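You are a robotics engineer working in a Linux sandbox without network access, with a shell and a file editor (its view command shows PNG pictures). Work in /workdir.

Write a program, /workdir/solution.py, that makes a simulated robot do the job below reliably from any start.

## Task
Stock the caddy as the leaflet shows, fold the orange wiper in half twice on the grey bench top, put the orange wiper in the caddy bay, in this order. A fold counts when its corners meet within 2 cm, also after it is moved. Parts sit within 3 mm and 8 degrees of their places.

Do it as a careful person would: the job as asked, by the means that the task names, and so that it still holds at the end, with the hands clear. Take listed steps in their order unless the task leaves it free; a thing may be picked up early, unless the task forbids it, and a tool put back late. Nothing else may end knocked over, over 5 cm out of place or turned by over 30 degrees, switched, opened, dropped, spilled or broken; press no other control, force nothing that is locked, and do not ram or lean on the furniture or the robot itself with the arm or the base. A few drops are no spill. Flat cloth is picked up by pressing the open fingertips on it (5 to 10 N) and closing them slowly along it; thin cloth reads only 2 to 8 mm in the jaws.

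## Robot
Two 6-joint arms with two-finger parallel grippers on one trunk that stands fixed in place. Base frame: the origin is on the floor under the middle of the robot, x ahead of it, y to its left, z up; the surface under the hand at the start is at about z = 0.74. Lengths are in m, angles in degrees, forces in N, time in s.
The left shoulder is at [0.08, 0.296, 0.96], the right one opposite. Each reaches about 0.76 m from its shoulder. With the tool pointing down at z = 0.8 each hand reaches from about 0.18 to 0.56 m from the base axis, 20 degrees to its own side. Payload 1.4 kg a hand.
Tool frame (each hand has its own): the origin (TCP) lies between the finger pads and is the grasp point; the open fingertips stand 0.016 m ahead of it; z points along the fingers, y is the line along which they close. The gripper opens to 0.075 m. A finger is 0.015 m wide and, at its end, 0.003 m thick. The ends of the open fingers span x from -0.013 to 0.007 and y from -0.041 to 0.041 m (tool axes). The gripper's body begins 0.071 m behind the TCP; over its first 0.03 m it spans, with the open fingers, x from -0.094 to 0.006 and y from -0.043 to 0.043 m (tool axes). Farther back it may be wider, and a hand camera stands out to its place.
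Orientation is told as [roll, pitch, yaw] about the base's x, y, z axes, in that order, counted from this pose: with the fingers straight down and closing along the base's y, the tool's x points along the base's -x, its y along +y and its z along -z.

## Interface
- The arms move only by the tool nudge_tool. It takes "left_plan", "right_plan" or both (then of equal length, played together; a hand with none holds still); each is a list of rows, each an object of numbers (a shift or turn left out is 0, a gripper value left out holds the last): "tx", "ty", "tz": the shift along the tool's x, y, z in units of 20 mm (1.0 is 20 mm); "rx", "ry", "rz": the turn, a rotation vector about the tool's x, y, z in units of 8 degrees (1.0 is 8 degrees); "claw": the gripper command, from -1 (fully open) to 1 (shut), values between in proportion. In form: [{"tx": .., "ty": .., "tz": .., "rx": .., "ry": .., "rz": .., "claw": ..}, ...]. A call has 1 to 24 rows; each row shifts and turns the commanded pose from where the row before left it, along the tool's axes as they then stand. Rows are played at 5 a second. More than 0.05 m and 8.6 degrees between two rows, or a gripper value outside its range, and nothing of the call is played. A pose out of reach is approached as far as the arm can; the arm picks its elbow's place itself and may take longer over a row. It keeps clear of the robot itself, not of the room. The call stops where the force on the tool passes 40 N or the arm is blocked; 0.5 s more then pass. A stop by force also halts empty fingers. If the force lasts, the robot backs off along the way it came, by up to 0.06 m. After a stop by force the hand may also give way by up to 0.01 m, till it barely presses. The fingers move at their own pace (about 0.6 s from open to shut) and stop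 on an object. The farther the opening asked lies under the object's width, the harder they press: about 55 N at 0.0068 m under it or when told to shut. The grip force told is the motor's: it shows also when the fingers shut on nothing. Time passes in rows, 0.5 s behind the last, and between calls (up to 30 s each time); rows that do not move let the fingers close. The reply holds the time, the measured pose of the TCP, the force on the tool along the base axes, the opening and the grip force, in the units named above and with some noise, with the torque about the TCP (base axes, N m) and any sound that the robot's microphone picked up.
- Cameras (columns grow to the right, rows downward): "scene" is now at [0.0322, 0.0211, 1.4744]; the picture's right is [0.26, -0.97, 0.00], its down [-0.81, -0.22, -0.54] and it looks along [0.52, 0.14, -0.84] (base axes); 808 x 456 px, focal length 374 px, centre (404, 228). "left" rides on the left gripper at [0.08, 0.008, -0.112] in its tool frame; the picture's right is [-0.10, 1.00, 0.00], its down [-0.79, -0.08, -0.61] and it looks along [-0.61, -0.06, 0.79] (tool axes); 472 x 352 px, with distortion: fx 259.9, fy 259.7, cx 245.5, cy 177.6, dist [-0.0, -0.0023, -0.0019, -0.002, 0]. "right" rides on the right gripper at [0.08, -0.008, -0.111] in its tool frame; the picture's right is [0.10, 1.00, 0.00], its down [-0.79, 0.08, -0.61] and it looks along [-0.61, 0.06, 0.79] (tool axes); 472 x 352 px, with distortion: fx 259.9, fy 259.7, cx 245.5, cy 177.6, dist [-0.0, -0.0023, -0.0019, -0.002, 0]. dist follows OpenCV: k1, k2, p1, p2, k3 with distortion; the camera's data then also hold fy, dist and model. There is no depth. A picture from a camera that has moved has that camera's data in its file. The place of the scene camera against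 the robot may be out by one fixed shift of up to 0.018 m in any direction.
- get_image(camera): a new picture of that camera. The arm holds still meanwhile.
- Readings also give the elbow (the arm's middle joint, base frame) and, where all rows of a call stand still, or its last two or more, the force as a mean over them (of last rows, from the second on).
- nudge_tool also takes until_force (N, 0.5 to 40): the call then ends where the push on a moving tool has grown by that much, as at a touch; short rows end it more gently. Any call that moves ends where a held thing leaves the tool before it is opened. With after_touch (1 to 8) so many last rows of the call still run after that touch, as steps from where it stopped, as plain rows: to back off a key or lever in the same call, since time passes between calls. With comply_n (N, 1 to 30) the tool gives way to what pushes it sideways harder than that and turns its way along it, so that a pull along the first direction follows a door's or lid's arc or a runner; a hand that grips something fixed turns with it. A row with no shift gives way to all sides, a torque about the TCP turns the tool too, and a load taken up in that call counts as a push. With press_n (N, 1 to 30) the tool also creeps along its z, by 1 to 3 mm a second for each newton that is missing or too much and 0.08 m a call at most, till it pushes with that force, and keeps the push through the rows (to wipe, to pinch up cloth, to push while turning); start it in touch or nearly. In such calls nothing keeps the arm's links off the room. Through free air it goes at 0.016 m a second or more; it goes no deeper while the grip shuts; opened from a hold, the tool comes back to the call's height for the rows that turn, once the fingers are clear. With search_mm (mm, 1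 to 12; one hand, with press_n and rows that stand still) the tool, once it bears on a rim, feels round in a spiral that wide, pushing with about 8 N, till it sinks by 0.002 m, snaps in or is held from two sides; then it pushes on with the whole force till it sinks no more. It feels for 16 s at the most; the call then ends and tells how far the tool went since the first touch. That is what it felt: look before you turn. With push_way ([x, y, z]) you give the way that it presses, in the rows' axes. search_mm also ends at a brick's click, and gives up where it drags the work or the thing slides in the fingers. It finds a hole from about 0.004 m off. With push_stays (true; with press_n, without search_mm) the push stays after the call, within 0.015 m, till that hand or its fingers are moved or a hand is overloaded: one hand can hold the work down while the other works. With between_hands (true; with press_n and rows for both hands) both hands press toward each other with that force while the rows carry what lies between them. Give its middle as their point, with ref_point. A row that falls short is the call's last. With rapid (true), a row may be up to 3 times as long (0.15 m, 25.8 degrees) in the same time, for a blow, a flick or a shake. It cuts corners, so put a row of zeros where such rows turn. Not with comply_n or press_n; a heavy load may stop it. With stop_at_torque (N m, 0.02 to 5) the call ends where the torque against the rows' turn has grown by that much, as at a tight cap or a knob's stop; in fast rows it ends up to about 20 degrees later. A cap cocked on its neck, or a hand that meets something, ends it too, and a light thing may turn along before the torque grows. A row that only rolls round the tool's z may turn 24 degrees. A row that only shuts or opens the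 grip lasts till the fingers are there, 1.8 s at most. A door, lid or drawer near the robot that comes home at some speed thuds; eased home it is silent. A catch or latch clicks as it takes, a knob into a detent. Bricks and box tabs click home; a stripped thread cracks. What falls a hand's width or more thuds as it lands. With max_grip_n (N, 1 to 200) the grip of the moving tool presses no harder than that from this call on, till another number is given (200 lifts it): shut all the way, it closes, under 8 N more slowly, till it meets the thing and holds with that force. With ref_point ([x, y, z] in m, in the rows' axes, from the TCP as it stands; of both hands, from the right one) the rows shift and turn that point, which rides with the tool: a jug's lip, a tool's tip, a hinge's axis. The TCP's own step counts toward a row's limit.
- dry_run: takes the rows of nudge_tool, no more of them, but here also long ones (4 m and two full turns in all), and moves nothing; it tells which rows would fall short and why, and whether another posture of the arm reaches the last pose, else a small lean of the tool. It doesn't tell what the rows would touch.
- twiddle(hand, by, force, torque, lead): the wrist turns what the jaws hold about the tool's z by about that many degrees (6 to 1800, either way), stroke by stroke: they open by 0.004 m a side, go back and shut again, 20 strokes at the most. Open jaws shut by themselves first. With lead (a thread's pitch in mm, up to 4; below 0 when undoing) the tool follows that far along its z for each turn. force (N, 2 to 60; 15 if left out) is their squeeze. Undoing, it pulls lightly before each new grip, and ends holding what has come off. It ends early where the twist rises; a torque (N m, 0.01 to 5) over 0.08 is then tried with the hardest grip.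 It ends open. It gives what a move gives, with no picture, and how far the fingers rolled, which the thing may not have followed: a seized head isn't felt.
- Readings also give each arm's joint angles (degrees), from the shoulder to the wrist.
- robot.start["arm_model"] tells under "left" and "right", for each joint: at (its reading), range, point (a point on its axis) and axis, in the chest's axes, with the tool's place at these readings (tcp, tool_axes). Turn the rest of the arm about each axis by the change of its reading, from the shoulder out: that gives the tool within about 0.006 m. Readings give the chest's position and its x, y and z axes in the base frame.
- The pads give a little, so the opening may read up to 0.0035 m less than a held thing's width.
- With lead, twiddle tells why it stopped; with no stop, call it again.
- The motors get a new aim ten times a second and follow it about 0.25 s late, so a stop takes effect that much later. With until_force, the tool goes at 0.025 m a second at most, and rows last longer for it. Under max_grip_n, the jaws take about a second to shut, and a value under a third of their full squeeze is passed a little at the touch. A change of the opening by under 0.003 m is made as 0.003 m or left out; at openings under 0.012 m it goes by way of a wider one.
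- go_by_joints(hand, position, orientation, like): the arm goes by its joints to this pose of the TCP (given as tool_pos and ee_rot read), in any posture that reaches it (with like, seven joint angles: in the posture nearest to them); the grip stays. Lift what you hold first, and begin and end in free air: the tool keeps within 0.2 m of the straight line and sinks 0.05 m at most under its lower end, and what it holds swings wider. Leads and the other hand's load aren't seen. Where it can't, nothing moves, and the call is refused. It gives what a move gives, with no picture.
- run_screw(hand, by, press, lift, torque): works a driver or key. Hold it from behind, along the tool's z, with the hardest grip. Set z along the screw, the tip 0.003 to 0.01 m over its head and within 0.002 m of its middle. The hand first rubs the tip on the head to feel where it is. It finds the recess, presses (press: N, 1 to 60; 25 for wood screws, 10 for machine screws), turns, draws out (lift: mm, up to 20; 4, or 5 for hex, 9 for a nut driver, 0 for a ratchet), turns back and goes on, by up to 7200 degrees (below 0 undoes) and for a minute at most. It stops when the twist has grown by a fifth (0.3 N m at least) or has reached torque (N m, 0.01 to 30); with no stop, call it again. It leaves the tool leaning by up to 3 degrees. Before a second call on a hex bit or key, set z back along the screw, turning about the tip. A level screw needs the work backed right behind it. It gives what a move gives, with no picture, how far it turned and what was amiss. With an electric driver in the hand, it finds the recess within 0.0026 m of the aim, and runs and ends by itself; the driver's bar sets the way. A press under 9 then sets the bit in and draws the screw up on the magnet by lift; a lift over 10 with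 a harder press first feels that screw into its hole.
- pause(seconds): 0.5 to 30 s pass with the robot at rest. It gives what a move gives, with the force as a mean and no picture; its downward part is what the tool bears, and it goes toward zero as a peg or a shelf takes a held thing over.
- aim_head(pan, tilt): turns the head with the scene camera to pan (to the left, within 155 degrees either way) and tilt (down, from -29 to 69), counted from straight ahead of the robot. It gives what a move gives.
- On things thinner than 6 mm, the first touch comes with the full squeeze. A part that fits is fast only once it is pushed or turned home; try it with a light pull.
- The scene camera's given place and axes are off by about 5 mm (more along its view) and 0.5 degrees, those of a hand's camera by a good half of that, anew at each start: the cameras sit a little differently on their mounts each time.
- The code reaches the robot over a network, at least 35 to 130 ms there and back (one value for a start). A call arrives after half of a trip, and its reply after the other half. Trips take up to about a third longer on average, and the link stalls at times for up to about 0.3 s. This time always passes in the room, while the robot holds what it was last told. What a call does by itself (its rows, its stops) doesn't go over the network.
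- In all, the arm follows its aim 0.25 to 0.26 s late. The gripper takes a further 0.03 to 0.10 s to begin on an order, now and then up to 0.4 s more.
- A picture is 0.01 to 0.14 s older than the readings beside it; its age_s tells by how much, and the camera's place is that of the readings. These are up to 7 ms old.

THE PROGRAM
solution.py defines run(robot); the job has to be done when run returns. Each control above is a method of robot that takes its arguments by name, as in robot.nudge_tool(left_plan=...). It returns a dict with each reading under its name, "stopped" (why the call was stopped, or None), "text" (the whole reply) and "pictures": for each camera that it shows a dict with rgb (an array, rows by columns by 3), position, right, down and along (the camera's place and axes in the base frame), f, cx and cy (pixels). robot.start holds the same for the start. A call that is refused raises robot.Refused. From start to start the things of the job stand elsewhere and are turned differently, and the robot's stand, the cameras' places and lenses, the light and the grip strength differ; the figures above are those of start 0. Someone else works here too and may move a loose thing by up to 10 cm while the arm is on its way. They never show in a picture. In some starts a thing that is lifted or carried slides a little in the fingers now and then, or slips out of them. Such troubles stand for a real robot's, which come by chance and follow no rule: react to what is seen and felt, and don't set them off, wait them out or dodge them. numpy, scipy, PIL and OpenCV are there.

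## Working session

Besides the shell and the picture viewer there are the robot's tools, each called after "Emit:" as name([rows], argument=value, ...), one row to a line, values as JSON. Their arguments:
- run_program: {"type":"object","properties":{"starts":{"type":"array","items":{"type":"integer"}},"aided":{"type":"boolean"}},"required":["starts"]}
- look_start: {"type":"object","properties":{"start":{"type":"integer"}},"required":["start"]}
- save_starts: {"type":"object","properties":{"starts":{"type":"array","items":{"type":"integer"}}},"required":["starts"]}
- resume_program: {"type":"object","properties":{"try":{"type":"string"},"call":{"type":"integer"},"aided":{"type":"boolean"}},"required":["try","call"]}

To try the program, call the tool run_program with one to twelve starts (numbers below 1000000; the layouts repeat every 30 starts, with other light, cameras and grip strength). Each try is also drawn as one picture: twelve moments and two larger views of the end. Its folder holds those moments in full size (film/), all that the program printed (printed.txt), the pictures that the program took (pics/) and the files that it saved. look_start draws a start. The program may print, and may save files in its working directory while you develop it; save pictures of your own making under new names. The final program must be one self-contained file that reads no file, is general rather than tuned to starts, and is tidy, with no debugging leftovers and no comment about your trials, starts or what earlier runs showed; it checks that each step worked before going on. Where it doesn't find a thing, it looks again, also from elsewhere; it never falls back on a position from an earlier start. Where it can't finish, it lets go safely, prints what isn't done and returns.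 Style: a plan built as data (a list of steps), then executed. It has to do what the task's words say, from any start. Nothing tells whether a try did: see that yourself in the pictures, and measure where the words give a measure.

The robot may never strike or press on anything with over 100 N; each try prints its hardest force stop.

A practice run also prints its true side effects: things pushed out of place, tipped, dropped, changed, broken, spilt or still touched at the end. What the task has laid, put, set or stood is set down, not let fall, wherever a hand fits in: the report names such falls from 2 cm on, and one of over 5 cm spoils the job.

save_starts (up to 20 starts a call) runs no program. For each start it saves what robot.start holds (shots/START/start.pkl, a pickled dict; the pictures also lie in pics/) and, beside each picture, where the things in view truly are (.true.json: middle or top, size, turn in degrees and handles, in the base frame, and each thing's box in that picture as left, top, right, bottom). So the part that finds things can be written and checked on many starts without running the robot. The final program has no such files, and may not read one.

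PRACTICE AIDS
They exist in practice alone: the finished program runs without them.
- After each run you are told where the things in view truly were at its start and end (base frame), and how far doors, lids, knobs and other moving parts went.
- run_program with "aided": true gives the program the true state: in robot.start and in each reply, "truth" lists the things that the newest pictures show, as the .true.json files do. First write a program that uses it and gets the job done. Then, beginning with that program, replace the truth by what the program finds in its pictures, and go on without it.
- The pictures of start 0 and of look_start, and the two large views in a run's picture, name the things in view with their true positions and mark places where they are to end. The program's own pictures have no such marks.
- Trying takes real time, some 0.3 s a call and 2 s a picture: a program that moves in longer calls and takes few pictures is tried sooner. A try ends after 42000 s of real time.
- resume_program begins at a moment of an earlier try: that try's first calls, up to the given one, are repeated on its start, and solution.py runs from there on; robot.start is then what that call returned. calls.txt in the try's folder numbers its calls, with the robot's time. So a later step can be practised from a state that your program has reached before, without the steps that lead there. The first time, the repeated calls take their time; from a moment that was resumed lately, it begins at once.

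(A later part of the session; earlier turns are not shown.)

View /workdir/view/v.png

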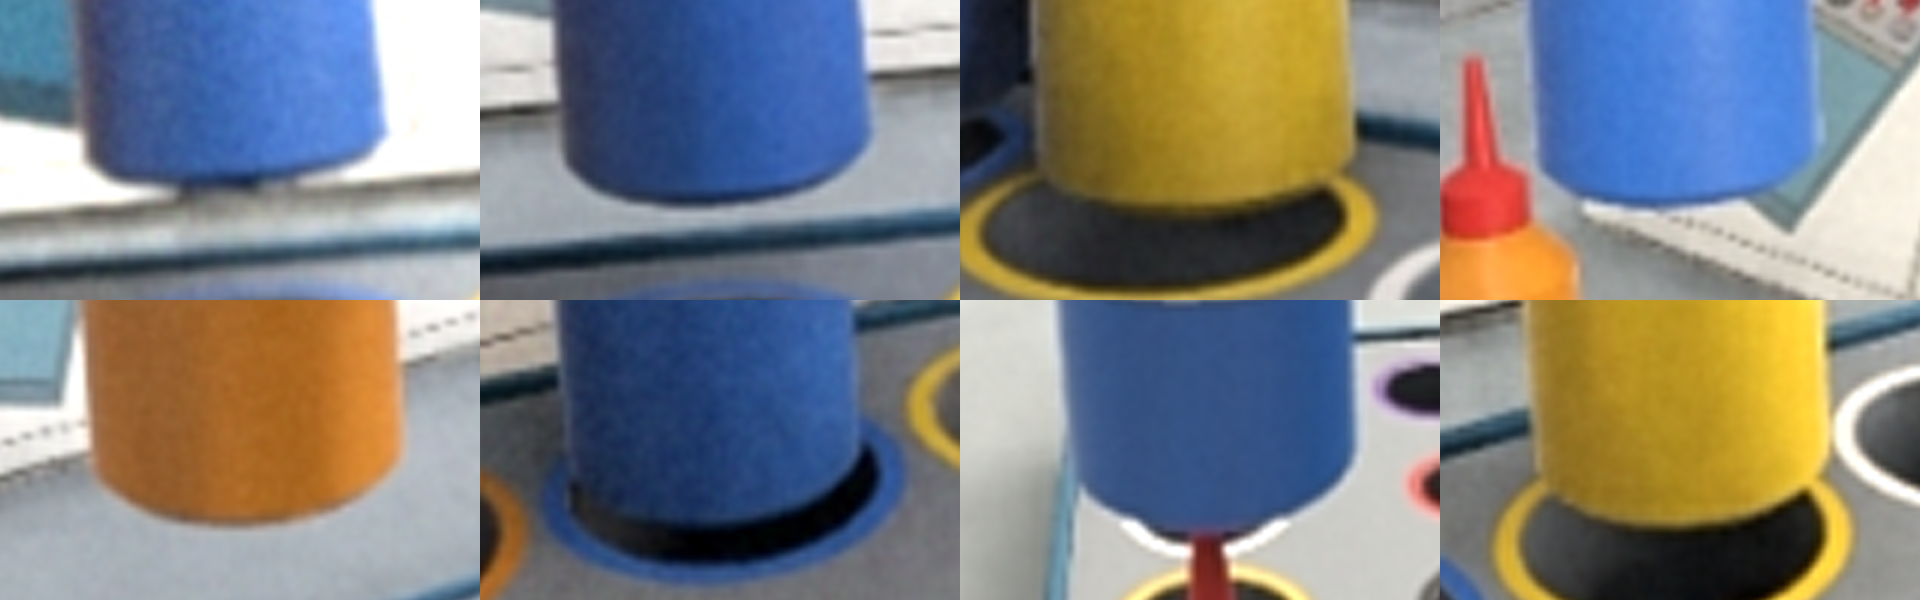

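```bash
cd /workdir/dev; sed -i 's/return (0, radius - 2.5, None), (4, radius, paint), (height, radius, paint)/return (0, radius - 1.5, None), (1.5, radius, paint), (height, radius, paint)/' src/25_things.py; python3 build.py dev >/dev/null; cat > r9.py <<'E'
from tu import *
rows=pickle.load(open('cat136.pkl','rb'))
E=[]
for x in rows:
    if x[5] or x[3]>0.27 or x[6]>0.7405: continue
    v=V(x[0],x[1]); k=KN[x[2].split()[0]]; M=to_mine(x[0],v.truth); p=true_part(k,v.truth,M)
    if np.linalg.norm(carry(np.linalg.inv(v.tool),p.middle))<0.025: continue
    oth=[true_part(o,v.truth,M) for o in KINDS if o!=k and o.name in v.truth]
    hid=cover(v,[o for o in oth if np.linalg.norm(o.foot-v.eye)<np.linalg.norm(p.foot-v.eye)])
    if hid(part_outline(p,v)[0]).mean()>0.1: continue
    fw=unit((p.foot-v.eye)*[1,1,0]); r=[]
    for z0,sz in ((0,.004),(0,.0008),(.001,.0008)):
        q,share=fit_part(v,p,hid,lambda e: np.r_[(e.foot[2]-0.74-z0)/sz,e.axis[:2]/0.005,(e.foot-p.foot)[:2]/(0.0015 if sz>.001 else .01)])
        d=q.foot-p.foot; r+=[d@fw*1e3,d@np.cross(UP,fw)*1e3,d[2]*1e3]
    E.append([KINDS.index(k),x[4],share]+r)
E=np.array(E); print(len(E))
for i,k in enumerate(KINDS):
    e=E[E[:,0]==i]; print(f'{k.name:14s}',len(e),np.round(np.median(e[:,3:],0),1),np.round(e[:,9:].std(0),1),np.round(np.percentile(e[:,2],[0,10,50]),2))
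for lo,hi in ((0,35),(35,50),(50,65),(65,90)):
    e=E[(E[:,1]>lo)&(E[:,1]<=hi)]; print(lo,len(e),np.round(np.median(e[:,3:],0),1),np.round(e[:,9:].std(0),1))
E
python3 r9.py
```

```text
392
oil bottle     33 [-0.1  0.2  0.9  0.2  0.2  0.4 -0.1  0.2  1. ] [1.5 0.8 0.3] [0.56 0.86 0.94]
spirit bottle  22 [0.2 0.1 0.7 0.5 0.1 0.2 0.  0.2 0.9] [1.8 0.7 0.4] [0.18 0.8  0.86]
grease pot     36 [ 0.7  0.2 -0.3  0.6  0.2 -0.2  0.1  0.2  0.5] [1.7 1.  0.4] [0.79 0.89 0.94]
polish bottle  20 [ 0.3 -0.1  1.3  0.7 -0.1  0.4  0.4 -0.1  1.1] [1.6 1.  0.2] [0.79 0.88 0.95]
swab tube      43 [ 0.1 -0.3  0.9  0.7 -0.3  0.2  0.3 -0.3  1. ] [1.2 1.4 0.2] [0.46 0.77 0.94]
brass brush    58 [ 0.5  0.1 -0.6  0.7  0.1 -0.2  0.2  0.1  0.7] [1.5 1.2 0.2] [0.08 0.87 0.93]
go gauge       65 [ 1.1  0.2 -1.8  0.5  0.2 -0.3 -0.   0.2  0.6] [1.4 1.3 0.2] [0.51 0.64 0.8 ]
loupe          22 [ 2.5  0.4 -2.2  1.6  0.4 -0.7  0.7  0.4  0.3] [1.3 0.5 0.3] [0.44 0.5  0.77]
no-go gauge    41 [ 1.  -0.  -2.1  0.8 -0.  -0.3  0.4 -0.   0.6] [1.6 1.4 0.3] [0.55 0.68 0.8 ]
bristle brush  52 [ 0.3  0.1  0.1  0.5  0.1  0.  -0.   0.1  0.8] [1.2 1.1 0.2] [0.65 0.83 0.93]
0 28 [1.1 0.1 1.  1.7 0.1 0.4 0.9 0.  0.8] [1.9 0.8 0.4]
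35 111 [ 0.6  0.3  0.4  1.   0.3 -0.   0.4  0.3  0.7] [1.3 0.7 0.4]
50 128 [ 0.6  0.2 -0.8  0.4  0.3 -0.3 -0.1  0.2  0.6] [1.3 1.2 0.3]
65 125 [ 0.3 -0.3 -0.7  0.2 -0.3 -0.1 -0.1 -0.3  0.9] [1.4 1.3 0.2]
```

```bash
cd /workdir/dev; grep -n "DECK_Z\|in_reach\|solve_arm" src/*.py | cut -c1-170; sed -n 1,60p build.py
```

```text
src/10_arm.py:23:def solve_arm(hand, points, axes):
src/10_arm.py:44:def in_reach(hand, points, axes, spare=0.012, room=4.0):
src/10_arm.py:45:    angles, left_over = solve_arm(hand, points, axes)
src/10_arm.py:51:    return solve_arm(hand, pose[:3, 3], pose[:3, :3])[0]
src/25_things.py:4:DECK_Z = BENCH_Z + 0.024
src/25_things.py:36:        return np.array([(0.121, 0.072)[self.row], 0.037 * (2 - self.column), DECK_Z])
src/30_deck.py:30:            side[:, 2] = np.where((eye - side) @ normal > 0, BENCH_Z, DECK_Z)
src/30_deck.py:251:    fits = in_reach(hand, points, axes, spare=0.025, room=12) & (sights[:, 2] < -0.55) & (points[:, 2] > BENCH_Z + 0.135)
src/30_deck.py:262:    poses = viewpoints(room, hand, carry(room.caddy, [0.096, 0.0, DECK_Z]))
src/30_deck.py:263:    angles = solve_arm(hand, poses[:, :3, 3], poses[:, :3, :3])[0] * [2, 1.5, 1, 1.3, 1.3, 0.7]
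src/40_room.py:24:    joints = arm_points(hand, solve_arm(hand, points, axes)[0])
src/40_room.py:63:        return np.select([in_bay, on_caddy], [BAY_Z, DECK_Z], BENCH_Z)
src/40_room.py:68:        outer = box_distance(local, np.r_[-CADDY_HALF, 0], np.r_[CADDY_HALF, DECK_Z])
src/40_room.py:93:    if (all(in_reach(hand, wish[:3, 3], wish[:3, :3], spare=0.012, room=6) for wish in wishes[1:])
src/40_room.py:103:        fits = in_reach(hand, points, axes, spare=0.012, room=6)
src/40_room.py:104:        costs = sizes + 2000 + 5000 * np.maximum(0.012 - solve_arm(hand, points, axes)[1], 0)
src/45_survey.py:96:        below = np.maximum(DECK_Z + 0.001 - points[..., 2:], 0) / (view.eye[2] - points[..., 2:])
src/45_survey.py:97:        return covered(points) | ((below[..., 0] > 0) & (room.floor(points + below * (view.eye - points)) == DECK_Z))
src/50_stocking.py:62:    fits[fits] = in_reach(PART_HAND, points[fits] + [[0 * UP], [OVER * UP]], axes[fits], 0.004, 6).all(0)
src/50_stocking.py:76:        return crowding(gaps, 0.007) + 1000 * np.maximum(-gaps, 0) + 500 * ~in_reach(PART_HAND, points + shifts, axes, 0.004, 6)
src/50_stocking.py:78:    angles, spare = solve_arm(PART_HAND, points, axes)
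src/62_handling.py:75:    fits = in_reach(hand, points, axes, spare=0.015, room=7).all(1)
#!/usr/bin/env python3
"""build.py [exp.py|dev|final] [start to use when resuming] : solution.py from src/ (+ dbg + experiment); also lib.py for offline use"""
import sys,glob,os,re,pickle
import numpy as np
os.chdir(os.path.dirname(os.path.abspath(__file__)))
src=''.join(open(f).read() for f in sorted(glob.glob('src/*.py')))
cal=pickle.load(open('calcache.pkl','rb')) if os.path.exists('calcache.pkl') else {}
L=lambda a:np.round(a,6).tolist()
for f in sorted(glob.glob('../runs/*/s*_cal.pkl')):
    c=pickle.load(open(f,'rb'))
    if c.get('sig') and len(c['arms']['left'][0])==12: cal[c['sig']]=dict(start=int(f.split('/')[2].split('start')[1]),caddy=L(c['caddy']),scene=L(c['scene']),arms={h:(L(a),L(b)) for h,(a,b) in c['arms'].items()})
pickle.dump(cal,open('calcache.pkl','wb'))
use=[s for s,c in cal.items() if len(sys.argv)>2 and c['start']==int(sys.argv[2])]
d=open('dbg.py').read()+f'\n_CAL={cal!r}\n_USE={use[0] if use else None}\n'
open('lib.py','w').write(src+'\n'+d+'\n_D.on=False\n')
if len(sys.argv)>1:
    if sys.argv[1]=='final':
        out=''.join(l for l in src.splitlines(True) if not l.rstrip().endswith('#dbg')).rstrip()+'\n'
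    else:
        out=src+'\n'+d+'\n'+(open(sys.argv[1]).read() if sys.argv[1]!='dev' else '')+'\n_run=run\ndef run(robot):\n    try: _run(Rec(robot))\n    except Exception:\n        import traceback; dbg(traceback.format_exc()[-900:])\n'
    compile(out,'solution.py','exec'); open('../solution.py','w').write(out)
```

```bash
cd /workdir/dev; python3 - <<'E'
from tu import *
for run in sorted(glob.glob('../runs/136_*')):
    fs=sorted(glob.glob(run+'/v*.pkl')); prev=None; out=[]
    for f in fs:
        t=pickle.load(open(f,'rb'))['truth']
        if prev:
            for n in t:
                if n in prev and 'centre' in t[n] and n!='orange wiper':
                    d=np.linalg.norm(np.subtract(t[n]['centre'],prev[n]['centre']))
                    if d>0.0015 and (n not in('oil bottle','spirit bottle','grease pot') or t[n]['foot_top_z'][0]<0.7405 and prev[n]['foot_top_z'][0]<0.7405): out.append((f[-13:-9],n,round(d*1e3),t[n].get('tilt')))
        prev=t
    print(run[8:],out)
E
grep -E "deck|TROUBLE" ../runs/136_start6/log.txt | cut -c1-120 | head -20; ls ../runs/136_start6 | grep -v pkl; cat ../runs/136_start6/printed.txt | head
```

```text
136_start0 []
136_start1 []
136_start10 []
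136_start15 [('v061', 'go gauge', 46, 90)]
136_start2 []
136_start22 []
136_start25 []
136_start3 []
136_start4 []
136_start5 []
136_start6 [('014_', 'spirit bottle', 7, 0)]
136_start7 []
[36s c22 t33.4] deck 8 (176, array([-0.1,  0. ,  0.6]))
[39s c24 t35.3] deck 9 (173, array([0.1, 0.4, 1. ]))
[44s c29 t40.2] deck 10 (153, array([-0.2, -0.4,  1.6]))
[61s c43 t60.8] TROUBLE spirit bottle a move was cut short (out of reach)
[79s c54 t82.7] TROUBLE spirit bottle the spirit bottle is not seen in the hand
[98s c62 t98.1] TROUBLE spirit bottle the hand finds no way with the spirit bottle
[127s c77 t129.6] TROUBLE spirit bottle a move was cut short (out of reach)
[167s c94 t160.4] deck 36 None
[167s c94 t160.4] TROUBLE grease pot the caddy is not where it was
[253s c130 t223.7] deck 54 None
[253s c130 t223.7] TROUBLE grease pot the caddy is not where it was
[294s c148 t256.1] deck 63 None
[294s c148 t256.1] TROUBLE grease pot the caddy is not where it was
[330s c164 t283.7] deck 71 None
[330s c164 t283.7] TROUBLE grease pot the caddy is not where it was
calls.txt
film
film.png
log.txt
moves.txt
pics
printed.txt
solution.py
```

```bash
cd /workdir/dev; python3 - <<'E'
from tu import *
ims=[]
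for run,n in (('136_start6',12),('136_start6',13),('136_start6',36),('136_start7',6),('136_start7',16),('136_start15',70)):
    v=V(run,n); ims.append(np.ascontiguousarray(v.rgb.astype('uint8')[::-1,::-1,::-1])); print(n,v.cam,np.round(v.tool[:3,3],3),np.round(np.degrees(np.arccos(-v.tool[2,2]))),np.round(joints_at('left',v.read)))
mont(ims,'/workdir/view/v.png',3,1)
E
grep -vE "find|track" ../runs/136_start6/log.txt | sed -n '/c35 /,/c54 /p' | grep -E "spirit|direct" | cut -c1-140; grep -E '^c(3[6-9]|4[0-3]) ' ../runs/136_start6/moves.txt | cut -c1-300;  grep -vE "find|track|sight" ../runs/136_start7/log.txt | head -30| cut -c1-140
```

```text
12 left [0.642 0.45  0.911] 69.0 [-22.  40.  93. -19.  61. -14.]
13 left [0.78  0.432 0.845] 70.0 [-15.  81.  30.   0.  67. -11.]
36 left [0.473 0.2   0.918] 70.0 [ 13.   4. 145. -40.  87.  -3.]
6 left [0.563 0.277 0.901] 15.0 [ 3. 55. 42. 68. 90.  1.]
16 left [0.407 0.189 0.865] 1.0 [18. 35. 85. 61. 90.  1.]
70 left [0.379 0.076 0.871] 13.0 [ 37.  21. 104.  45.  78. -90.]
[51s c35 t48.0] direct spirit bottle True inf inf
[52s c35 t48.0] direct spirit bottle False 21.3 21.3
[55s c37 t52.6] sight 12 spirit bottle [0.62 0.5 ] err [ 0.1 -0.4 -0.3] tilt 0.0 0
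[57s c39 t55.0] sight 13 spirit bottle [0.65 0.62] err [13.3 -4.7  0.3] tilt 0.0 0
[60s c42 t59.8] grip spirit bottle 0.015 0.0161 [0.  2.6 6.7]
[61s c43 t60.8] TROUBLE spirit bottle a move was cut short (out of reach)
[75s c52 t77.6] direct spirit bottle True 0.0 0.0
[79s c54 t82.7] held 18 spirit bottle [ 0.23  0.16  0.54  0.23 40.49] err [-328.6 -217.4   93.6] tilt 32.5 0
c36 t52.6 left at [0.6423 0.4499 0.9114] off [-2.6  1.  -5.5] [-0.17  0.2   0.24  0.51  0.03 -0.1 ] F [-0.15  0.09  0.66] open 0.0281 {} None []
c38 t55.0 left at [0.7804 0.4321 0.8449] off [-0.4 -1.   2.2] [ 0.11 -1.47  2.82 -1.77  0.13 -0.28] F [-2.1 -1.5  0.1] open 0.0281 {} None []
c40 t56.8 left at [0.7879 0.4218 0.8167] off [ 1.3 -0.6  3.9] [ 0.05 -2.5   4.85 -3.12 -0.03  0.24] F [ 0.6 -0.1 -0.7] open 0.0281 {} None []
c41 t57.8 left at [0.7875 0.4228 0.8144] off [0.3 4.1 1.6] [-0.24 -2.11  4.33 -2.74  0.33  0.09] F [-0.6 -0.4  1. ] open 0.0281 {} None []
c42 t59.8 left at [0.7879 0.4235 0.8141] off [ 0.5  0.1 -0.3] [ 0.05  0.1  -0.01 -0.27  0.17 -0.2 ] F [-0.18  0.1   0.68] open 0.0161 {'max_grip_n': 20.0} None []
c43 t60.8 left at [0.7823 0.4206 0.8192] off [120.1 -22.8 -97.8] [  6.    45.97 -68.21  22.88   5.52   2.83] F [ 0.2 -0.1 -0.9] open 0.0161 {} None ['left hand out of reach, approached as far as the arm can: row 2 (row 2: the arm is stretched; short by 0.012 m and 0.0 degrees)']
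[21s c9 t15.0] SURVEY []
[22s c9 t15.0] direct oil bottle True 0.0 0.1
[29s c15 t24.1] grip oil bottle 0.028 0.0292 [-0.8  0.2 -0.9]
[34s c18 t28.4] held 6 oil bottle [ 0.91  2.67  2.74  0.93 11.84] err [-9.1  1.2  6.6] tilt 4.6 1
[34s c18 t28.4] deck 6 (161, array([ 0.1, -0. ,  0.6]))
[34s c18 t28.4] TROUBLE oil bottle the oil bottle cannot be put down as it is held
[45s c21 t39.0] TROUBLE again a move was cut short (stopped in row 15 (left hand): the held thing left the tool; the commanded pose is now t
[46s c21 t39.0] direct oil bottle True 0.0 inf
[46s c21 t39.0] direct oil bottle False 0.0 inf
[55s c21 t39.0] detour oil bottle [0.3542 0.2453 0.744 ] [0. 0. 1.] 25.1
[61s c23 t49.6] held 8 oil bottle [ 0.   -0.38  0.02  0.02 32.87] err [  83.7 -118.1  149.3] tilt 32.0 90
[61s c23 t49.6] TROUBLE oil bottle the oil bottle is not seen in the hand
[80s c33 t69.1] direct oil bottle True 5.1 inf
[82s c33 t69.1] direct oil bottle False 5.1 inf
[99s c33 t69.1] detour oil bottle [0.456  0.1718 0.758 ] [-0.9514  0.3081  0.    ] 39.3
[111s c40 t89.5] grip oil bottle 0.028 0.0294 [-2.6 -0.6 -1.8]
[118s c43 t95.4] held 16 oil bottle [0.66 2.01 1.55 0.92 7.26] err [-1.8  1.4  7.2] tilt 91.9 93
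[118s c43 t95.4] TROUBLE oil bottle the oil bottle cannot be put down as it is held
[139s c51 t111.6] direct oil bottle True 0.0 inf
[139s c51 t111.6] direct oil bottle False 0.0 inf
[158s c51 t111.6] detour oil bottle [0.5679 0.2794 0.744 ] [0. 0. 1.] inf
[188s c61 t137.6] direct spirit bottle True 0.0 inf
[188s c61 t137.6] direct spirit bottle False 0.0 inf
[203s c61 t137.6] detour spirit bottle [0.5679 0.2424 0.744 ] [0. 0. 1.] inf
[232s c71 t164.4] direct spirit bottle True 0.0 inf
[232s c71 t164.4] direct spirit bottle False 0.0 inf
[252s c71 t164.4] detour spirit bottle [0.5679 0.2424 0.744 ] [0. 0. 1.] inf
[280s c79 t188.9] direct spirit bottle True 0.0 inf
[280s c79 t188.9] direct spirit bottle False 0.0 inf
[297s c79 t188.9] detour spirit bottle [0.5679 0.2424 0.744 ] [0. 0. 1.] inf
```

View /workdir/view/v.png

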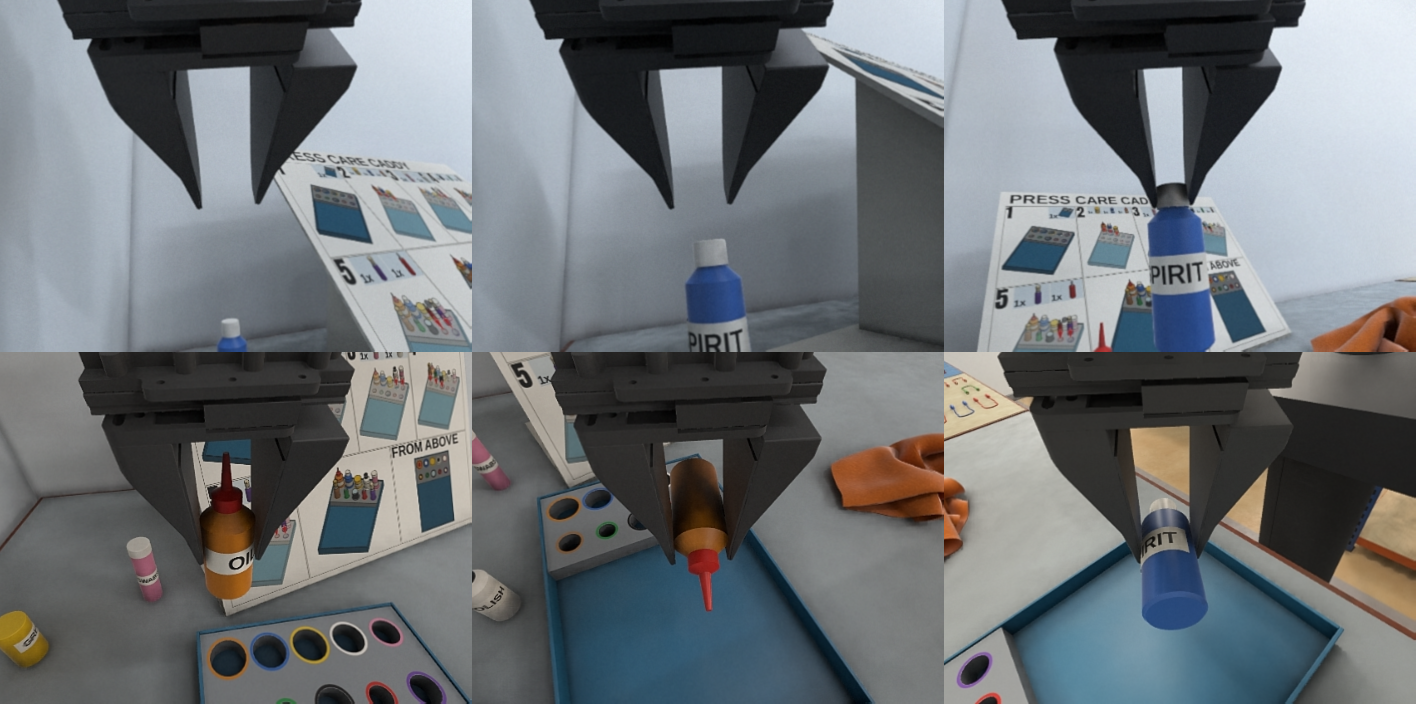

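```bash
cd /workdir/dev; python3 - <<'E'
import re
def sub(f,a,b,n=1):
    s=open(f).read(); assert a in s,(f,a); open(f,'w').write(s.replace(a,b) if n==0 else s.replace(a,b,n))
sub('src/25_things.py','DECK_Z = BENCH_Z + 0.024\nBAY_Z = BENCH_Z + 0.004','BAY_Z, DECK_Z, RIM_Z = BENCH_Z + 0.004, BENCH_Z + 0.023, BENCH_Z + 0.024')
sub('src/25_things.py','body("black", 12, 42) + ((42, 11','body("black", 12, 40) + ((42, 11')
sub('src/30_deck.py','BENCH_Z, DECK_Z)\n','BENCH_Z, RIM_Z)\n')
sub('src/30_deck.py','[-0.002, 0, 0.001]','[-0.002, 0, 0]')
sub('src/40_room.py','np.r_[CADDY_HALF, DECK_Z]','np.r_[CADDY_HALF, RIM_Z]')
sub('src/10_arm.py','''def in_reach(hand, points, axes, spare=0.012, room=4.0):
    angles, left_over = solve_arm(hand, points, axes)
    inside = (angles > JOINT_RANGE[:, 0] + room) & (angles < JOINT_RANGE[:, 1] - room)
    return inside.all(-1) & (left_over > spare)


''','')
sub('src/10_arm.py','''    @property
    def pose(self):
''','''    def leeway(self, points, axes):
        """The length and the least joint angle that the arm has to spare at real tool points and axes."""
        root = pose_of(arm_root(self.hand))
        back = root @ np.linalg.inv(root @ small_motion(self.errors[6:]))
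        angles, spare = solve_arm(self.hand, carry(back, points), back[:3, :3] @ axes)
        lowest, highest = JOINT_RANGE[:, 0] + np.maximum(self.errors[:6], 0), JOINT_RANGE[:, 1] + np.minimum(self.errors[:6], 0)
        return spare, np.minimum(angles - lowest, highest - angles).min(-1)

    def reaches(self, points, axes, spare=0.012, angle=4.0):
        length_left, angle_left = self.leeway(points, axes)
        return (length_left > spare) & (angle_left > angle)

    @property
    def pose(self):
''')
sub('src/30_deck.py','in_reach(hand, points, axes, spare=0.025, room=12)','room.arms[hand].reaches(points, axes, 0.025, 12)')
sub('src/40_room.py','in_reach(hand, wish[:3, 3], wish[:3, :3], spare=0.012, room=6)','arm.reaches(wish[:3, 3], wish[:3, :3])')
sub('src/40_room.py','in_reach(hand, points, axes, spare=0.012, room=6)','arm.reaches(points, axes)')
sub('src/40_room.py','solve_arm(hand, points, axes)[1], 0)','arm.leeway(points, axes)[0], 0)')
sub('src/40_room.py','    balls = [balls_at(hand, wish, opening) for wish in wishes[1:]]','    arm, balls = room.arms[hand], [balls_at(hand, wish, opening) for wish in wishes[1:]]')
sub('src/40_room.py','''    """What stands on and around the bench."""

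''','''    """The arms, and what stands on and around the bench."""

    arms: dict
''')
sub('src/45_survey.py','def find_room(view):','def find_room(view, arms):')
sub('src/45_survey.py','return Room(caddy,','return Room(arms, caddy,')
sub('src/45_survey.py','seen = find_room(view)','seen = find_room(view, rig.arms)')
sub('dbg.py','find_room(view))','find_room(view,rig.arms))')
sub('dbg.py','def dev_room(caddy):','def dev_room(caddy,arms=None):')
sub('dbg.py','return Room(caddy,','return Room(arms or {h:Arm(h) for h in SIDE},caddy,')
sub('dbg.py',"v.n=f[-14:]; return v","""v.n=f[-14:]
    if int(f.split('/')[-2].split('_')[0])<=136 and v.tool is not None: v.pose=shifted(v.pose,-0.001*UP); v.tool=shifted(v.tool,-0.001*UP)
    return v""")
sub('build.py',"    c=pickle.load(open(f,'rb'))\n","    c=pickle.load(open(f,'rb'))\n    if int(f.split('/')[2].split('_')[0])<=136:\n        for a,b in c['arms'].values():\n            if len(a)==12: a[8]-=0.001\n")
sub('mix.py',"find_room(rig.look('scene'))","find_room(rig.look('scene'),rig.arms)")
sub('mix.py',"dev_room(caddy)","dev_room(caddy,rig.arms)")
E
sed -n 60,90p src/62_handling.py; python3 -c "
import pickle;c=pickle.load(open('calcache.pkl','rb'))
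for v in c.values(): print(v['start'],[round(x,4) for x in v['arms']['left'][0]])"; ls ../runs | head -3; ls ../runs/*/s*_cal.pkl | wc -l
```

```text
    return pose_of(end) @ turn_about_z(turn) @ pose_of(-start)


def tips(rig, hands=SIDE):
    return {hand: tip_of(rig.arms[hand].pose) for hand in hands}


def holds_for(room, hand, pinch, motions):
    """The ways in which a hand can take a pinch and undo it after motions, each with the arm's balls there."""
    holds = [Hold(replace(pinch, facing=level(heading)), heading, lean, pinch.cost + (lean / 25) ** 2)
             for heading in wrapped(heading_of(pinch.way) + np.array([-90, 90])) for lean in range(-20, pinch.most_lean + 1, 5)
             if pinch.facing is None or pinch.facing @ level(heading) > -1e-6]
    poses = np.array([[hold.pose(), hold.pose(0), shifted(hold.pose(), 0.04 * UP)] for hold in holds])
    poses = np.concatenate([poses] + [motion @ poses for motion in motions], 1)
    points, axes = poses[..., :3, 3], poses[..., :3, :3]
    fits = in_reach(hand, points, axes, spare=0.015, room=7).all(1)
    twists = wrapped(heading_of(axes[..., 1]) - 90 - heading_of(points - arm_root(hand)))
    balls = [arm_balls(hand, points[:, k], axes[:, k], pinch.opening * (k % 3 != 1)) for k in range(poses.shape[1])]
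    costs = crowding(np.min([room.clearance(each) for each in balls], 0), 0.015) + ((twists / 70) ** 4).max(1)
    return [(replace(holds[k], cost=holds[k].cost + costs[k]), [(middles[k], radii) for middles, radii in balls])
            for k in np.flatnonzero(fits & (costs < 100))]


def best_holds(room, pinches, idle=None, motions=()):
    """The cheapest holds, out of several pinches for each hand, that keep the arms apart; and their cost.

    idle holds the balls of an arm that stays where it is.
    """
    options = [[option for pinch in some for option in holds_for(room, hand, pinch, motions)] for hand, some in pinches.items()]
    choices = [(sum(hold.cost for hold, _ in each), *zip(*each)) for each in product(*options)]
    best, least = None, 200
10 [0.0472, 0.16, 0.0426, -2.4611, -0.1149, -1.0126, -0.0134, 0.0002, 0.001, 0.0005, -0.0165, -0.0]
25 [0.1415, -0.0101, 0.585, -3.9048, 0.9772, -1.0781, -0.0166, -0.0021, 0.0028, -0.003, -0.016, -0.0]
22 [0.1849, -0.1361, -0.0625, -0.7151, 0.4335, 1.3734, -0.007, 0.0007, -0.0011, -0.0021, -0.0107, -0.0]
15 [0.1571, 0.2501, 0.3286, 1.5863, 2.0603, 2.8456, 0.005, -0.003, -0.0003, -0.002, -0.0158, -0.0]
5 [-0.3416, 0.2114, -0.0229, 1.2406, -0.9402, 2.1162, 0.001, 0.0021, -0.0014, 0.0005, -0.0166, 0.0]
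6 [0.2547, 0.0275, 0.1415, 0.4569, 1.5215, 1.5203, -0.0, -0.0013, -0.0027, -0.0053, -0.0181, -0.0]
0 [0.0222, -0.057, 0.3255, 1.1075, -0.0774, -5.7544, 0.0042, -0.0032, -0.0017, 0.0004, -0.0139, -0.0]
1 [-0.4044, 0.2207, 0.562, -1.4043, -2.8534, -0.4983, -0.0032, 0.0062, -0.0007, -0.0001, -0.024, 0.0]
2 [-0.0332, -0.0578, -0.2472, 1.1893, -0.392, 0.4291, 0.0011, 0.001, -0.0021, -0.0001, -0.0103, 0.0]
3 [-0.0862, 0.3425, 0.4543, -1.7494, -0.8201, 3.4831, -0.0073, 0.0045, 0.0015, 0.0013, -0.0211, 0.0]
4 [0.0583, 0.1015, 0.5683, -1.3756, 0.8589, 2.3633, -0.0065, -0.0004, 0.0002, 0.0005, -0.0198, -0.0]
7 [0.0218, -0.1242, 0.0264, -0.1134, 0.0386, -1.5141, -0.0025, -0.0001, 0.0007, -0.0005, -0.0079, -0.0]
002_start1
004_start0
005_start0
209
```

```bash
cd /workdir/dev; python3 - <<'E'
def sub(f,a,b,n=1):
    s=open(f).read(); assert a in s,(f,a); open(f,'w').write(s.replace(a,b) if n==0 else s.replace(a,b,n))
sub('src/62_handling.py','in_reach(hand, points, axes, spare=0.015, room=7)','room.arms[hand].reaches(points, axes, 0.012, 5)')
sub('src/50_stocking.py','in_reach(PART_HAND, ','room.arms[PART_HAND].reaches(',0)
E
python3 build.py dev; cat > r10.py <<'E'
# collect true and false hypotheses in hand and scene views
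from tu import *
import lib,sys
lib.dbg=lambda *a:None; lib.dbg_part=lambda *a:None
out=[]; t0=time.time()
runs=[r.split('/')[-1] for r in sorted(glob.glob('../runs/136_*'))][int(sys.argv[1])::2]
for run in runs:
    room=None; seen=[]
    for f in sorted(glob.glob(f'../runs/{run}/v*.pkl')):
        v=load_view(f)
        if room is None: room=find_room(v,{h:Arm(h) for h in SIDE}); room.caddy=runcal(run)['caddy']
        if v.cam=='scene' or v.opening<0.036 or v.tool[2,3]<0.86: continue
        if any(np.linalg.norm(v.eye-e)<0.04 and v.pose[:3,2]@a>0.97 for e,a in seen): continue
        seen.append((v.eye,v.pose[:3,2])); M=to_mine(run,v.truth); n=int(f[-12:-9])
        tp={k:true_part(k,v.truth,M) for k in KINDS if k.name in v.truth and v.truth[k.name]['tilt']<3}
        for k,p in tp.items():
            if p.foot[2]>0.742 or np.linalg.norm(p.foot-v.eye)>CLOSE_BY or not v.inside(v.project(p.middle[None])).all(): continue
            out.append((run,n,k.name,True,p.foot,p.axis))
        room.parts=tp; maps=paints_of(v); places,allowed=open_places(v,room); hid=cover(v,tp.values())
        for k in tp:
            for lying in (False,True):
                for p in likely_parts(maps,k,places,allowed,lying,hid):
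                    if match_part(maps,k,p.foot[None],p.axis,hid)[0]>0.33 and tp[k].distance(p.middle)>0.01: out.append((run,n,k.name,False,p.foot,p.axis))
    print(run,len(seen),len(out),time.time()-t0,flush=True)
pickle.dump(out,open(f'hyp{sys.argv[1]}.pkl','wb'))
E
export OMP_NUM_THREADS=1 OPENBLAS_NUM_THREADS=1; (python3 r10.py 0 & python3 r10.py 1; wait)
```

```text
136_start0 10 240 29.67396593093872
136_start10 6 380 46.80999183654785
136_start1 42 1099 104.60118913650513
136_start2 23 914 108.9678726196289
136_start15 8 1276 126.25157046318054
136_start25 18 1282 159.7174437046051
136_start4 6 1415 178.82449889183044
136_start22 19 1734 183.652770280838
136_start6 6 1590 196.70783734321594
136_start3 7 1868 202.53560733795166
136_start5 9 2051 230.18622517585754
136_start7 4 2174 243.06159353256226
```

```bash
cd /workdir/dev; cat > r11.py <<'E'
from tu import *
import lib,sys,itertools
lib.dbg=lambda *a:None; lib.dbg_part=lambda *a:None
hyp=pickle.load(open(f'hyp{sys.argv[1]}.pkl','rb')); F=[]; room=None; last=None
def comps(maps,part,hidden):
    view=maps.view; kind=part.kind; feet=part.foot[None]; axis=part.axis
    toward, side, steep = across_view(feet, axis, view.eye, kind.length / 2)
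    def values(paint, spots):
        height, radius, angle = np.array(spots).T[..., None]
        points = feet[:, None] + axis * height + radius * (np.cos(angle) * toward[:, None] + np.sin(angle) * side[:, None])
        seen = ~hidden(points)
        return view.sample(view.project(points), maps[paint]) * seen, seen
    T=np.zeros((2,2))
    for (low, inner, _), (high, outer, paint) in zip(kind.shape, kind.shape[1:]):
        count = 1 + int((high - low) / 9)
        spots = [((low + s * (high - low)) / 1000, (inner + s * (outer - inner)) / 1000, angle)
                 for s in (np.arange(count) + 0.5) / count if not kind.label[0] < low + s * (high - low) < kind.label[1]
                 for angle in ((-0.6, 0, 0.6) if outer else (0, 1.6, 3.1, 4.7))]
        if paint and spots:
            facing = np.maximum((inner + outer) * (high - low) * np.sqrt(1 - steep**2) + np.pi / 2 * (inner**2 - outer**2) * steep,0)[0]
            fits, seen = values(paint, spots); T[int(paint!=kind.paint)]+=[facing*fits.mean(),facing*seen.mean()]
    pts,n=part_outline(part,view); uv=view.project(pts); free=~hidden(pts)
    h=(pts-part.foot)@axis*1000; hs=np.array([b[0] for b in kind.shape]); paints=[kind.shape[min(max(np.searchsorted(hs,x-0.01),1),len(hs)-1)][2] for x in h]
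    pol=[];out=[]
    for p in set(paints)-{None}:
        s=np.array([q==p for q in paints])&free
        if s.any():
            a=view.sample(uv[s]-2*n[s],maps[p]); b=view.sample(uv[s]+2.5*n[s],maps[p]); pol+=list(a-b>0.25); out+=list(np.maximum(b,0))
    seen,found=edge_marks(view,uv,n,1.5); ok=found&(np.abs(((seen-uv)*n).sum(1))<1)
    ch=np.linalg.norm(tint(view.sample(uv-1.5*n,view.smooth))-tint(view.sample(uv+1.5*n,view.smooth)),axis=-1)+0.5*np.abs(brightness(view.sample(uv-1.5*n,view.smooth))-brightness(view.sample(uv+1.5*n,view.smooth)))[:,0]
    return dict(body=T[0,0]/max(T[0,1],1e-6),top=T[1,0]/T[1,1] if T[1,1]>20 else np.nan,pol=np.sum(pol)/max(len(pol),30),out=np.mean(out) if out else 0,vis=free.mean(),strong=(ok&free&(ch>0.08)).sum()/max(free.sum(),40))
for run,n,name,true,foot,axis in hyp:
    if last!=(run,n):
        v=V(run,n); M=to_mine(run,v.truth)
        if not last or last[0]!=run: room=find_room(load_view(sorted(glob.glob(f'../runs/{run}/v*.pkl'))[0]),{h:Arm(h) for h in SIDE}); room.caddy=runcal(run)['caddy']
        room.parts={k:true_part(k,v.truth,M) for k in KINDS if k.name in v.truth and v.truth[k.name]['tilt']<3}; last=(run,n); maps=paints_of(v)
    part=Part(KN[name.split()[0]],foot,axis); hidden, upright = hidden_for(v, room, part), part.tilt < 45
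    shifts = Chart((-.003,) * 2, (.003,) * 2, 0.001 if upright else 0.002).points(0).reshape(-1, 3)
    axes = [UP] if upright else level(heading_of(part.axis) + np.arange(-10, 11, 5))
    part, score = best_match(maps, part, shifts, axes, hidden, part.kind.length / 3)
    height = room.floor(part.middle) + (0 if upright else part.kind.radius); slack = np.radians(3 if not upright else 0.3)
    part, share = fit_part(v, part, hidden, lambda each: np.r_[(each.foot[2] - height) / 0.0008, (each.axis[:2] if upright else each.axis[2:]) / slack])
    F.append(dict(run=run,n=n,name=name,true=true,up=upright,foot=part.foot,axis=part.axis,score=score,share=share,moved=np.linalg.norm((part.foot-foot)[:2]),**comps(maps,part,hidden)))
pickle.dump(F,open(f'feat{sys.argv[1]}.pkl','wb'))
E
export OMP_NUM_THREADS=1 OPENBLAS_NUM_THREADS=1; time (python3 r11.py 0 & python3 r11.py 1; wait); cat > r12.py <<'E'
from tu import *
F=pickle.load(open('feat0.pkl','rb'))+pickle.load(open('feat1.pkl','rb'))
keys=['score','share','strong','pol','body','top','out']
print(keys)
for k in KINDS:
    T=[f for f in F if f['name']==k.name and f['true'] and f['vis']>0.6]; N=[f for f in F if f['name']==k.name and not f['true']]
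    g=lambda S,q:' '.join(f'{np.nanpercentile([f[x] for f in S],q):5.2f}' for x in keys) if S else ''
    print(f'{k.name:14s}T{len(T):3d} p2',g(T,2),'| p15',g(T,15),f'| F{len(N):4d} p90',g(N,90),'| max',g(N,100))
E
python3 r12.py 2>/dev/null
```

```text
['score', 'share', 'strong', 'pol', 'body', 'top', 'out']
oil bottle    T 41 p2  0.63  0.74  0.69  0.70  0.63  0.73  0.03 | p15  0.79  0.87  0.87  0.86  0.79  0.81  0.05 | F 150 p90  0.69  0.50  0.50  0.51  0.88  0.54  0.54 | max  0.75  0.74  0.74  0.78  0.92  0.62  0.82
spirit bottle T 43 p2  0.72  0.73  0.64  0.76  0.76  0.35  0.02 | p15  0.77  0.78  0.76  0.80  0.82  0.72  0.04 | F 483 p90  0.54  0.45  0.44  0.43  0.67  0.87  0.65 | max  0.62  0.75  0.78  0.94  0.72  0.99  0.80
grease pot    T 51 p2  0.76  0.87  0.85  0.81  0.77   nan  0.03 | p15  0.82  0.91  0.89  0.83  0.84   nan  0.04 | F 174 p90  0.59  0.54  0.55  0.64  0.62   nan  0.17 | max  0.67  0.72  0.78  0.90  0.73   nan  0.24
polish bottle T 50 p2  0.15  0.78  0.71  0.45 -0.01  0.71  0.00 | p15  0.34  0.86  0.77  0.62  0.14  0.91  0.01 | F 658 p90  0.71  0.49  0.43  0.51  0.92  0.74  0.49 | max  0.88  0.78  0.75  0.85  1.00  0.99  0.98
swab tube     T 44 p2  0.67  0.83  0.78  0.73  0.60  0.58  0.01 | p15  0.78  0.91  0.87  0.78  0.77  0.78  0.03 | F  99 p90  0.53  0.44  0.41  0.31  0.42  0.99  0.38 | max  0.65  1.00  0.99  0.95  0.93  0.99  0.43
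brass brush   T 56 p2  0.65  0.85  0.85  0.79  0.57  0.83  0.01 | p15  0.78  0.93  0.91  0.92  0.70  0.86  0.03 | F 281 p90  0.49  0.55  0.53  0.61  0.66  0.65  0.34 | max  0.59  0.80  0.78  0.89  0.79  0.71  0.57
go gauge      T 44 p2  0.65  0.46  0.44  0.71  0.60   nan  0.01 | p15  0.71  0.64  0.58  0.95  0.68   nan  0.02 | F   1 p90  0.00  0.20  0.16  0.10  0.11   nan  0.10 | max  0.00  0.20  0.16  0.10  0.11   nan  0.10
loupe         T 51 p2  0.14  0.33  0.36  0.08 -0.09 -0.15  0.11 | p15  0.41  0.61  0.59  0.45  0.91  0.09  0.23 | F 915 p90  0.65  0.50  0.47  0.60  0.77  0.41  0.40 | max  0.97  0.69  0.68  0.91  0.99  0.68  0.83
no-go gauge   T 49 p2  0.76  0.56  0.55  0.87  0.72   nan  0.01 | p15  0.80  0.73  0.62  1.00  0.78   nan  0.01 | F 442 p90  0.51  0.52  0.50  0.62  0.53   nan  0.25 | max  0.86  0.78  0.77  0.95  0.90   nan  0.49
bristle brush T 48 p2  0.49  0.80  0.82  0.73  0.41  0.43  0.02 | p15  0.74  0.86  0.86  0.91  0.74  0.67  0.03 | F   4 p90  0.52  0.36  0.26  0.31  0.00  0.74  0.41 | max  0.55  0.42  0.30  0.33  0.00  0.78  0.46
real	1m15.648s
user	2m9.653s
sys	0m0.693s
```

```bash
cd /workdir/dev; cat > r13.py <<'E'
from tu import *
F=pickle.load(open('feat0.pkl','rb'))+pickle.load(open('feat1.pkl','rb'))
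def tile(f):
    v=V(f['run'],f['n']); p=Part(KN[f['name'].split()[0]],f['foot'],f['axis']); uv=v.project(part_outline(p,v)[0]); c=uv.mean(0); z=120/(np.ptp(uv,axis=0).max()+25)
    Mx=np.c_[-z*np.eye(2),np.array([70,80])+z*c]; im=cv2.warpAffine(v.rgb,Mx,(140,150),flags=cv2.INTER_CUBIC).clip(0,255).astype('uint8')[...,::-1].copy()
    for q in (uv@Mx[:,:2].T+Mx[:,2])[::3]: im[int(np.clip(q[1],0,149)),int(np.clip(q[0],0,139))]=(0,255,0)
    cv2.putText(im,f"{f['name'][:5]} {f['score']:.2f} {f['share']:.2f}",(1,10),0,0.4,(0,255,255),1); return im
if __name__=='__main__':
    N=sorted([f for f in F if not f['true']],key=lambda f:-f['score']-f['share'])[:42]
    T=sorted([f for f in F if f['true'] and f['vis']>0.6],key=lambda f:f['score']+f['share'])[:28]
    mont([tile(f) for f in N+T],'/workdir/view/v.png',14,1)
E
python3 r13.py
```

```text
(no output)
```

View /workdir/view/v.png

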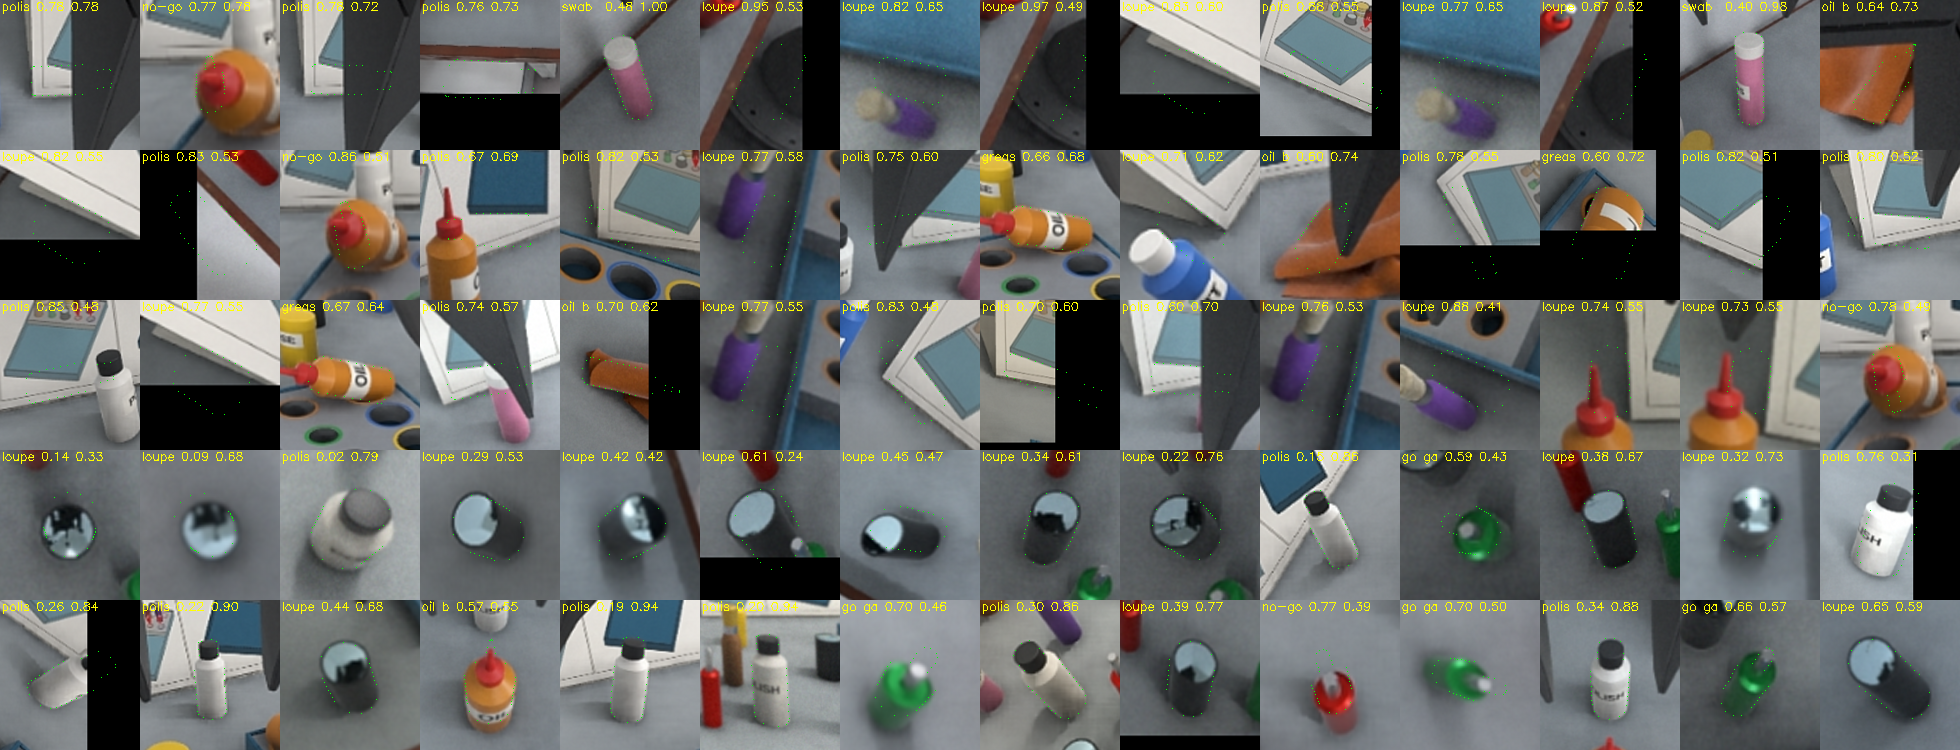

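```bash
cd /workdir/dev; cat > r14.py <<'E'
from tu import *
F=pickle.load(open('feat0.pkl','rb'))+pickle.load(open('feat1.pkl','rb'))
for f in F:
    f['vis2']=f['vis']
T=[f for f in F if f['true']]; N=[f for f in F if not f['true'] and not (f['name']=='swab tube' and f['share']>0.9)]
for vis in (0.5,0.8):
  for nm,q in (('share',lambda f:f['share']),('sh+.3sc',lambda f:f['share']+.3*f['score']),('sh+.5sc',lambda f:f['share']+.5*f['score']),('sh+pol',lambda f:f['share']+f['pol']),('strong+.5pol+.3sc',lambda f:f['strong']+.5*f['pol']+.3*f['score'])):
    t=np.array([q(f) for f in T if f['vis']>vis]); n=np.array([q(f) for f in N if f['vis']>vis and f['score']>0.3]); 
    print(vis,nm,len(t),len(n),[(round(th,2),round(float((t<th).mean()),3),int((n>th).sum())) for th in np.percentile(t,[1,2,4,8,15]).tolist()])
print([(f['name'][:5],round(f['score'],2),round(float(f['share']),2),f['up']) for f in sorted([f for f in N if f['vis']>0.8],key=lambda f:-f['share']-.3*f['score'])[:16]])
print('moved',np.percentile([f['moved'] for f in T if f['vis']>.5],[50,90,98,100]))
E
python3 r14.py | sed 's/np.float64//g'
```

```text
0.5 share 493 1907 [(0.42, 0.01, 492), (0.53, 0.02, 148), (0.61, 0.041, 41), (0.72, 0.081, 3), (0.8, 0.148, 0)]
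0.5 sh+.3sc 493 1907 [(0.6, 0.01, 405), (0.7, 0.02, 144), (0.81, 0.041, 24), (0.91, 0.081, 2), (1.02, 0.15, 0)]
0.5 sh+.5sc 493 1907 [(0.69, 0.01, 470), (0.78, 0.02, 209), (0.91, 0.041, 42), (1.05, 0.081, 3), (1.15, 0.15, 1)]
0.5 sh+pol 493 1907 [(0.87, 0.01, 477), (1.12, 0.02, 117), (1.25, 0.041, 52), (1.43, 0.081, 7), (1.57, 0.15, 1)]
0.5 strong+.5pol+.3sc 493 1907 [(0.73, 0.01, 584), (0.92, 0.02, 158), (1.08, 0.041, 45), (1.23, 0.081, 3), (1.36, 0.15, 0)]
0.8 share 410 1108 [(0.46, 0.012, 137), (0.55, 0.022, 30), (0.61, 0.041, 11), (0.73, 0.08, 1), (0.8, 0.151, 0)]
0.8 sh+.3sc 410 1108 [(0.62, 0.012, 154), (0.71, 0.022, 46), (0.81, 0.041, 8), (0.91, 0.08, 1), (1.02, 0.151, 0)]
0.8 sh+.5sc 410 1108 [(0.72, 0.012, 160), (0.8, 0.022, 64), (0.91, 0.041, 19), (1.05, 0.08, 2), (1.16, 0.151, 1)]
0.8 sh+pol 410 1108 [(1.0, 0.012, 92), (1.13, 0.022, 39), (1.31, 0.041, 15), (1.47, 0.078, 2), (1.61, 0.151, 0)]
0.8 strong+.5pol+.3sc 410 1108 [(0.85, 0.012, 113), (0.95, 0.022, 47), (1.09, 0.041, 21), (1.25, 0.08, 1), (1.39, 0.151, 0)]
[('no-go', (0.77), 0.78, np.False_), ('loupe', (0.82), 0.65, np.False_), ('loupe', (0.77), 0.65, np.False_), ('greas', (0.66), 0.68, np.False_), ('greas', (0.67), 0.64, np.False_), ('no-go', (0.54), 0.67, np.False_), ('loupe', (0.95), 0.53, np.False_), ('greas', (0.66), 0.61, np.False_), ('loupe', (0.77), 0.58, np.False_), ('loupe', (0.4), 0.69, np.True_), ('loupe', (0.45), 0.67, np.False_), ('greas', (0.65), 0.6, np.False_), ('no-go', (0.41), 0.67, np.False_), ('greas', (0.67), 0.58, np.False_), ('loupe', (0.97), 0.49, np.False_), ('no-go', (0.7), 0.57, np.True_)]
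moved [0.0014 0.0033 0.0061 0.0125]
```

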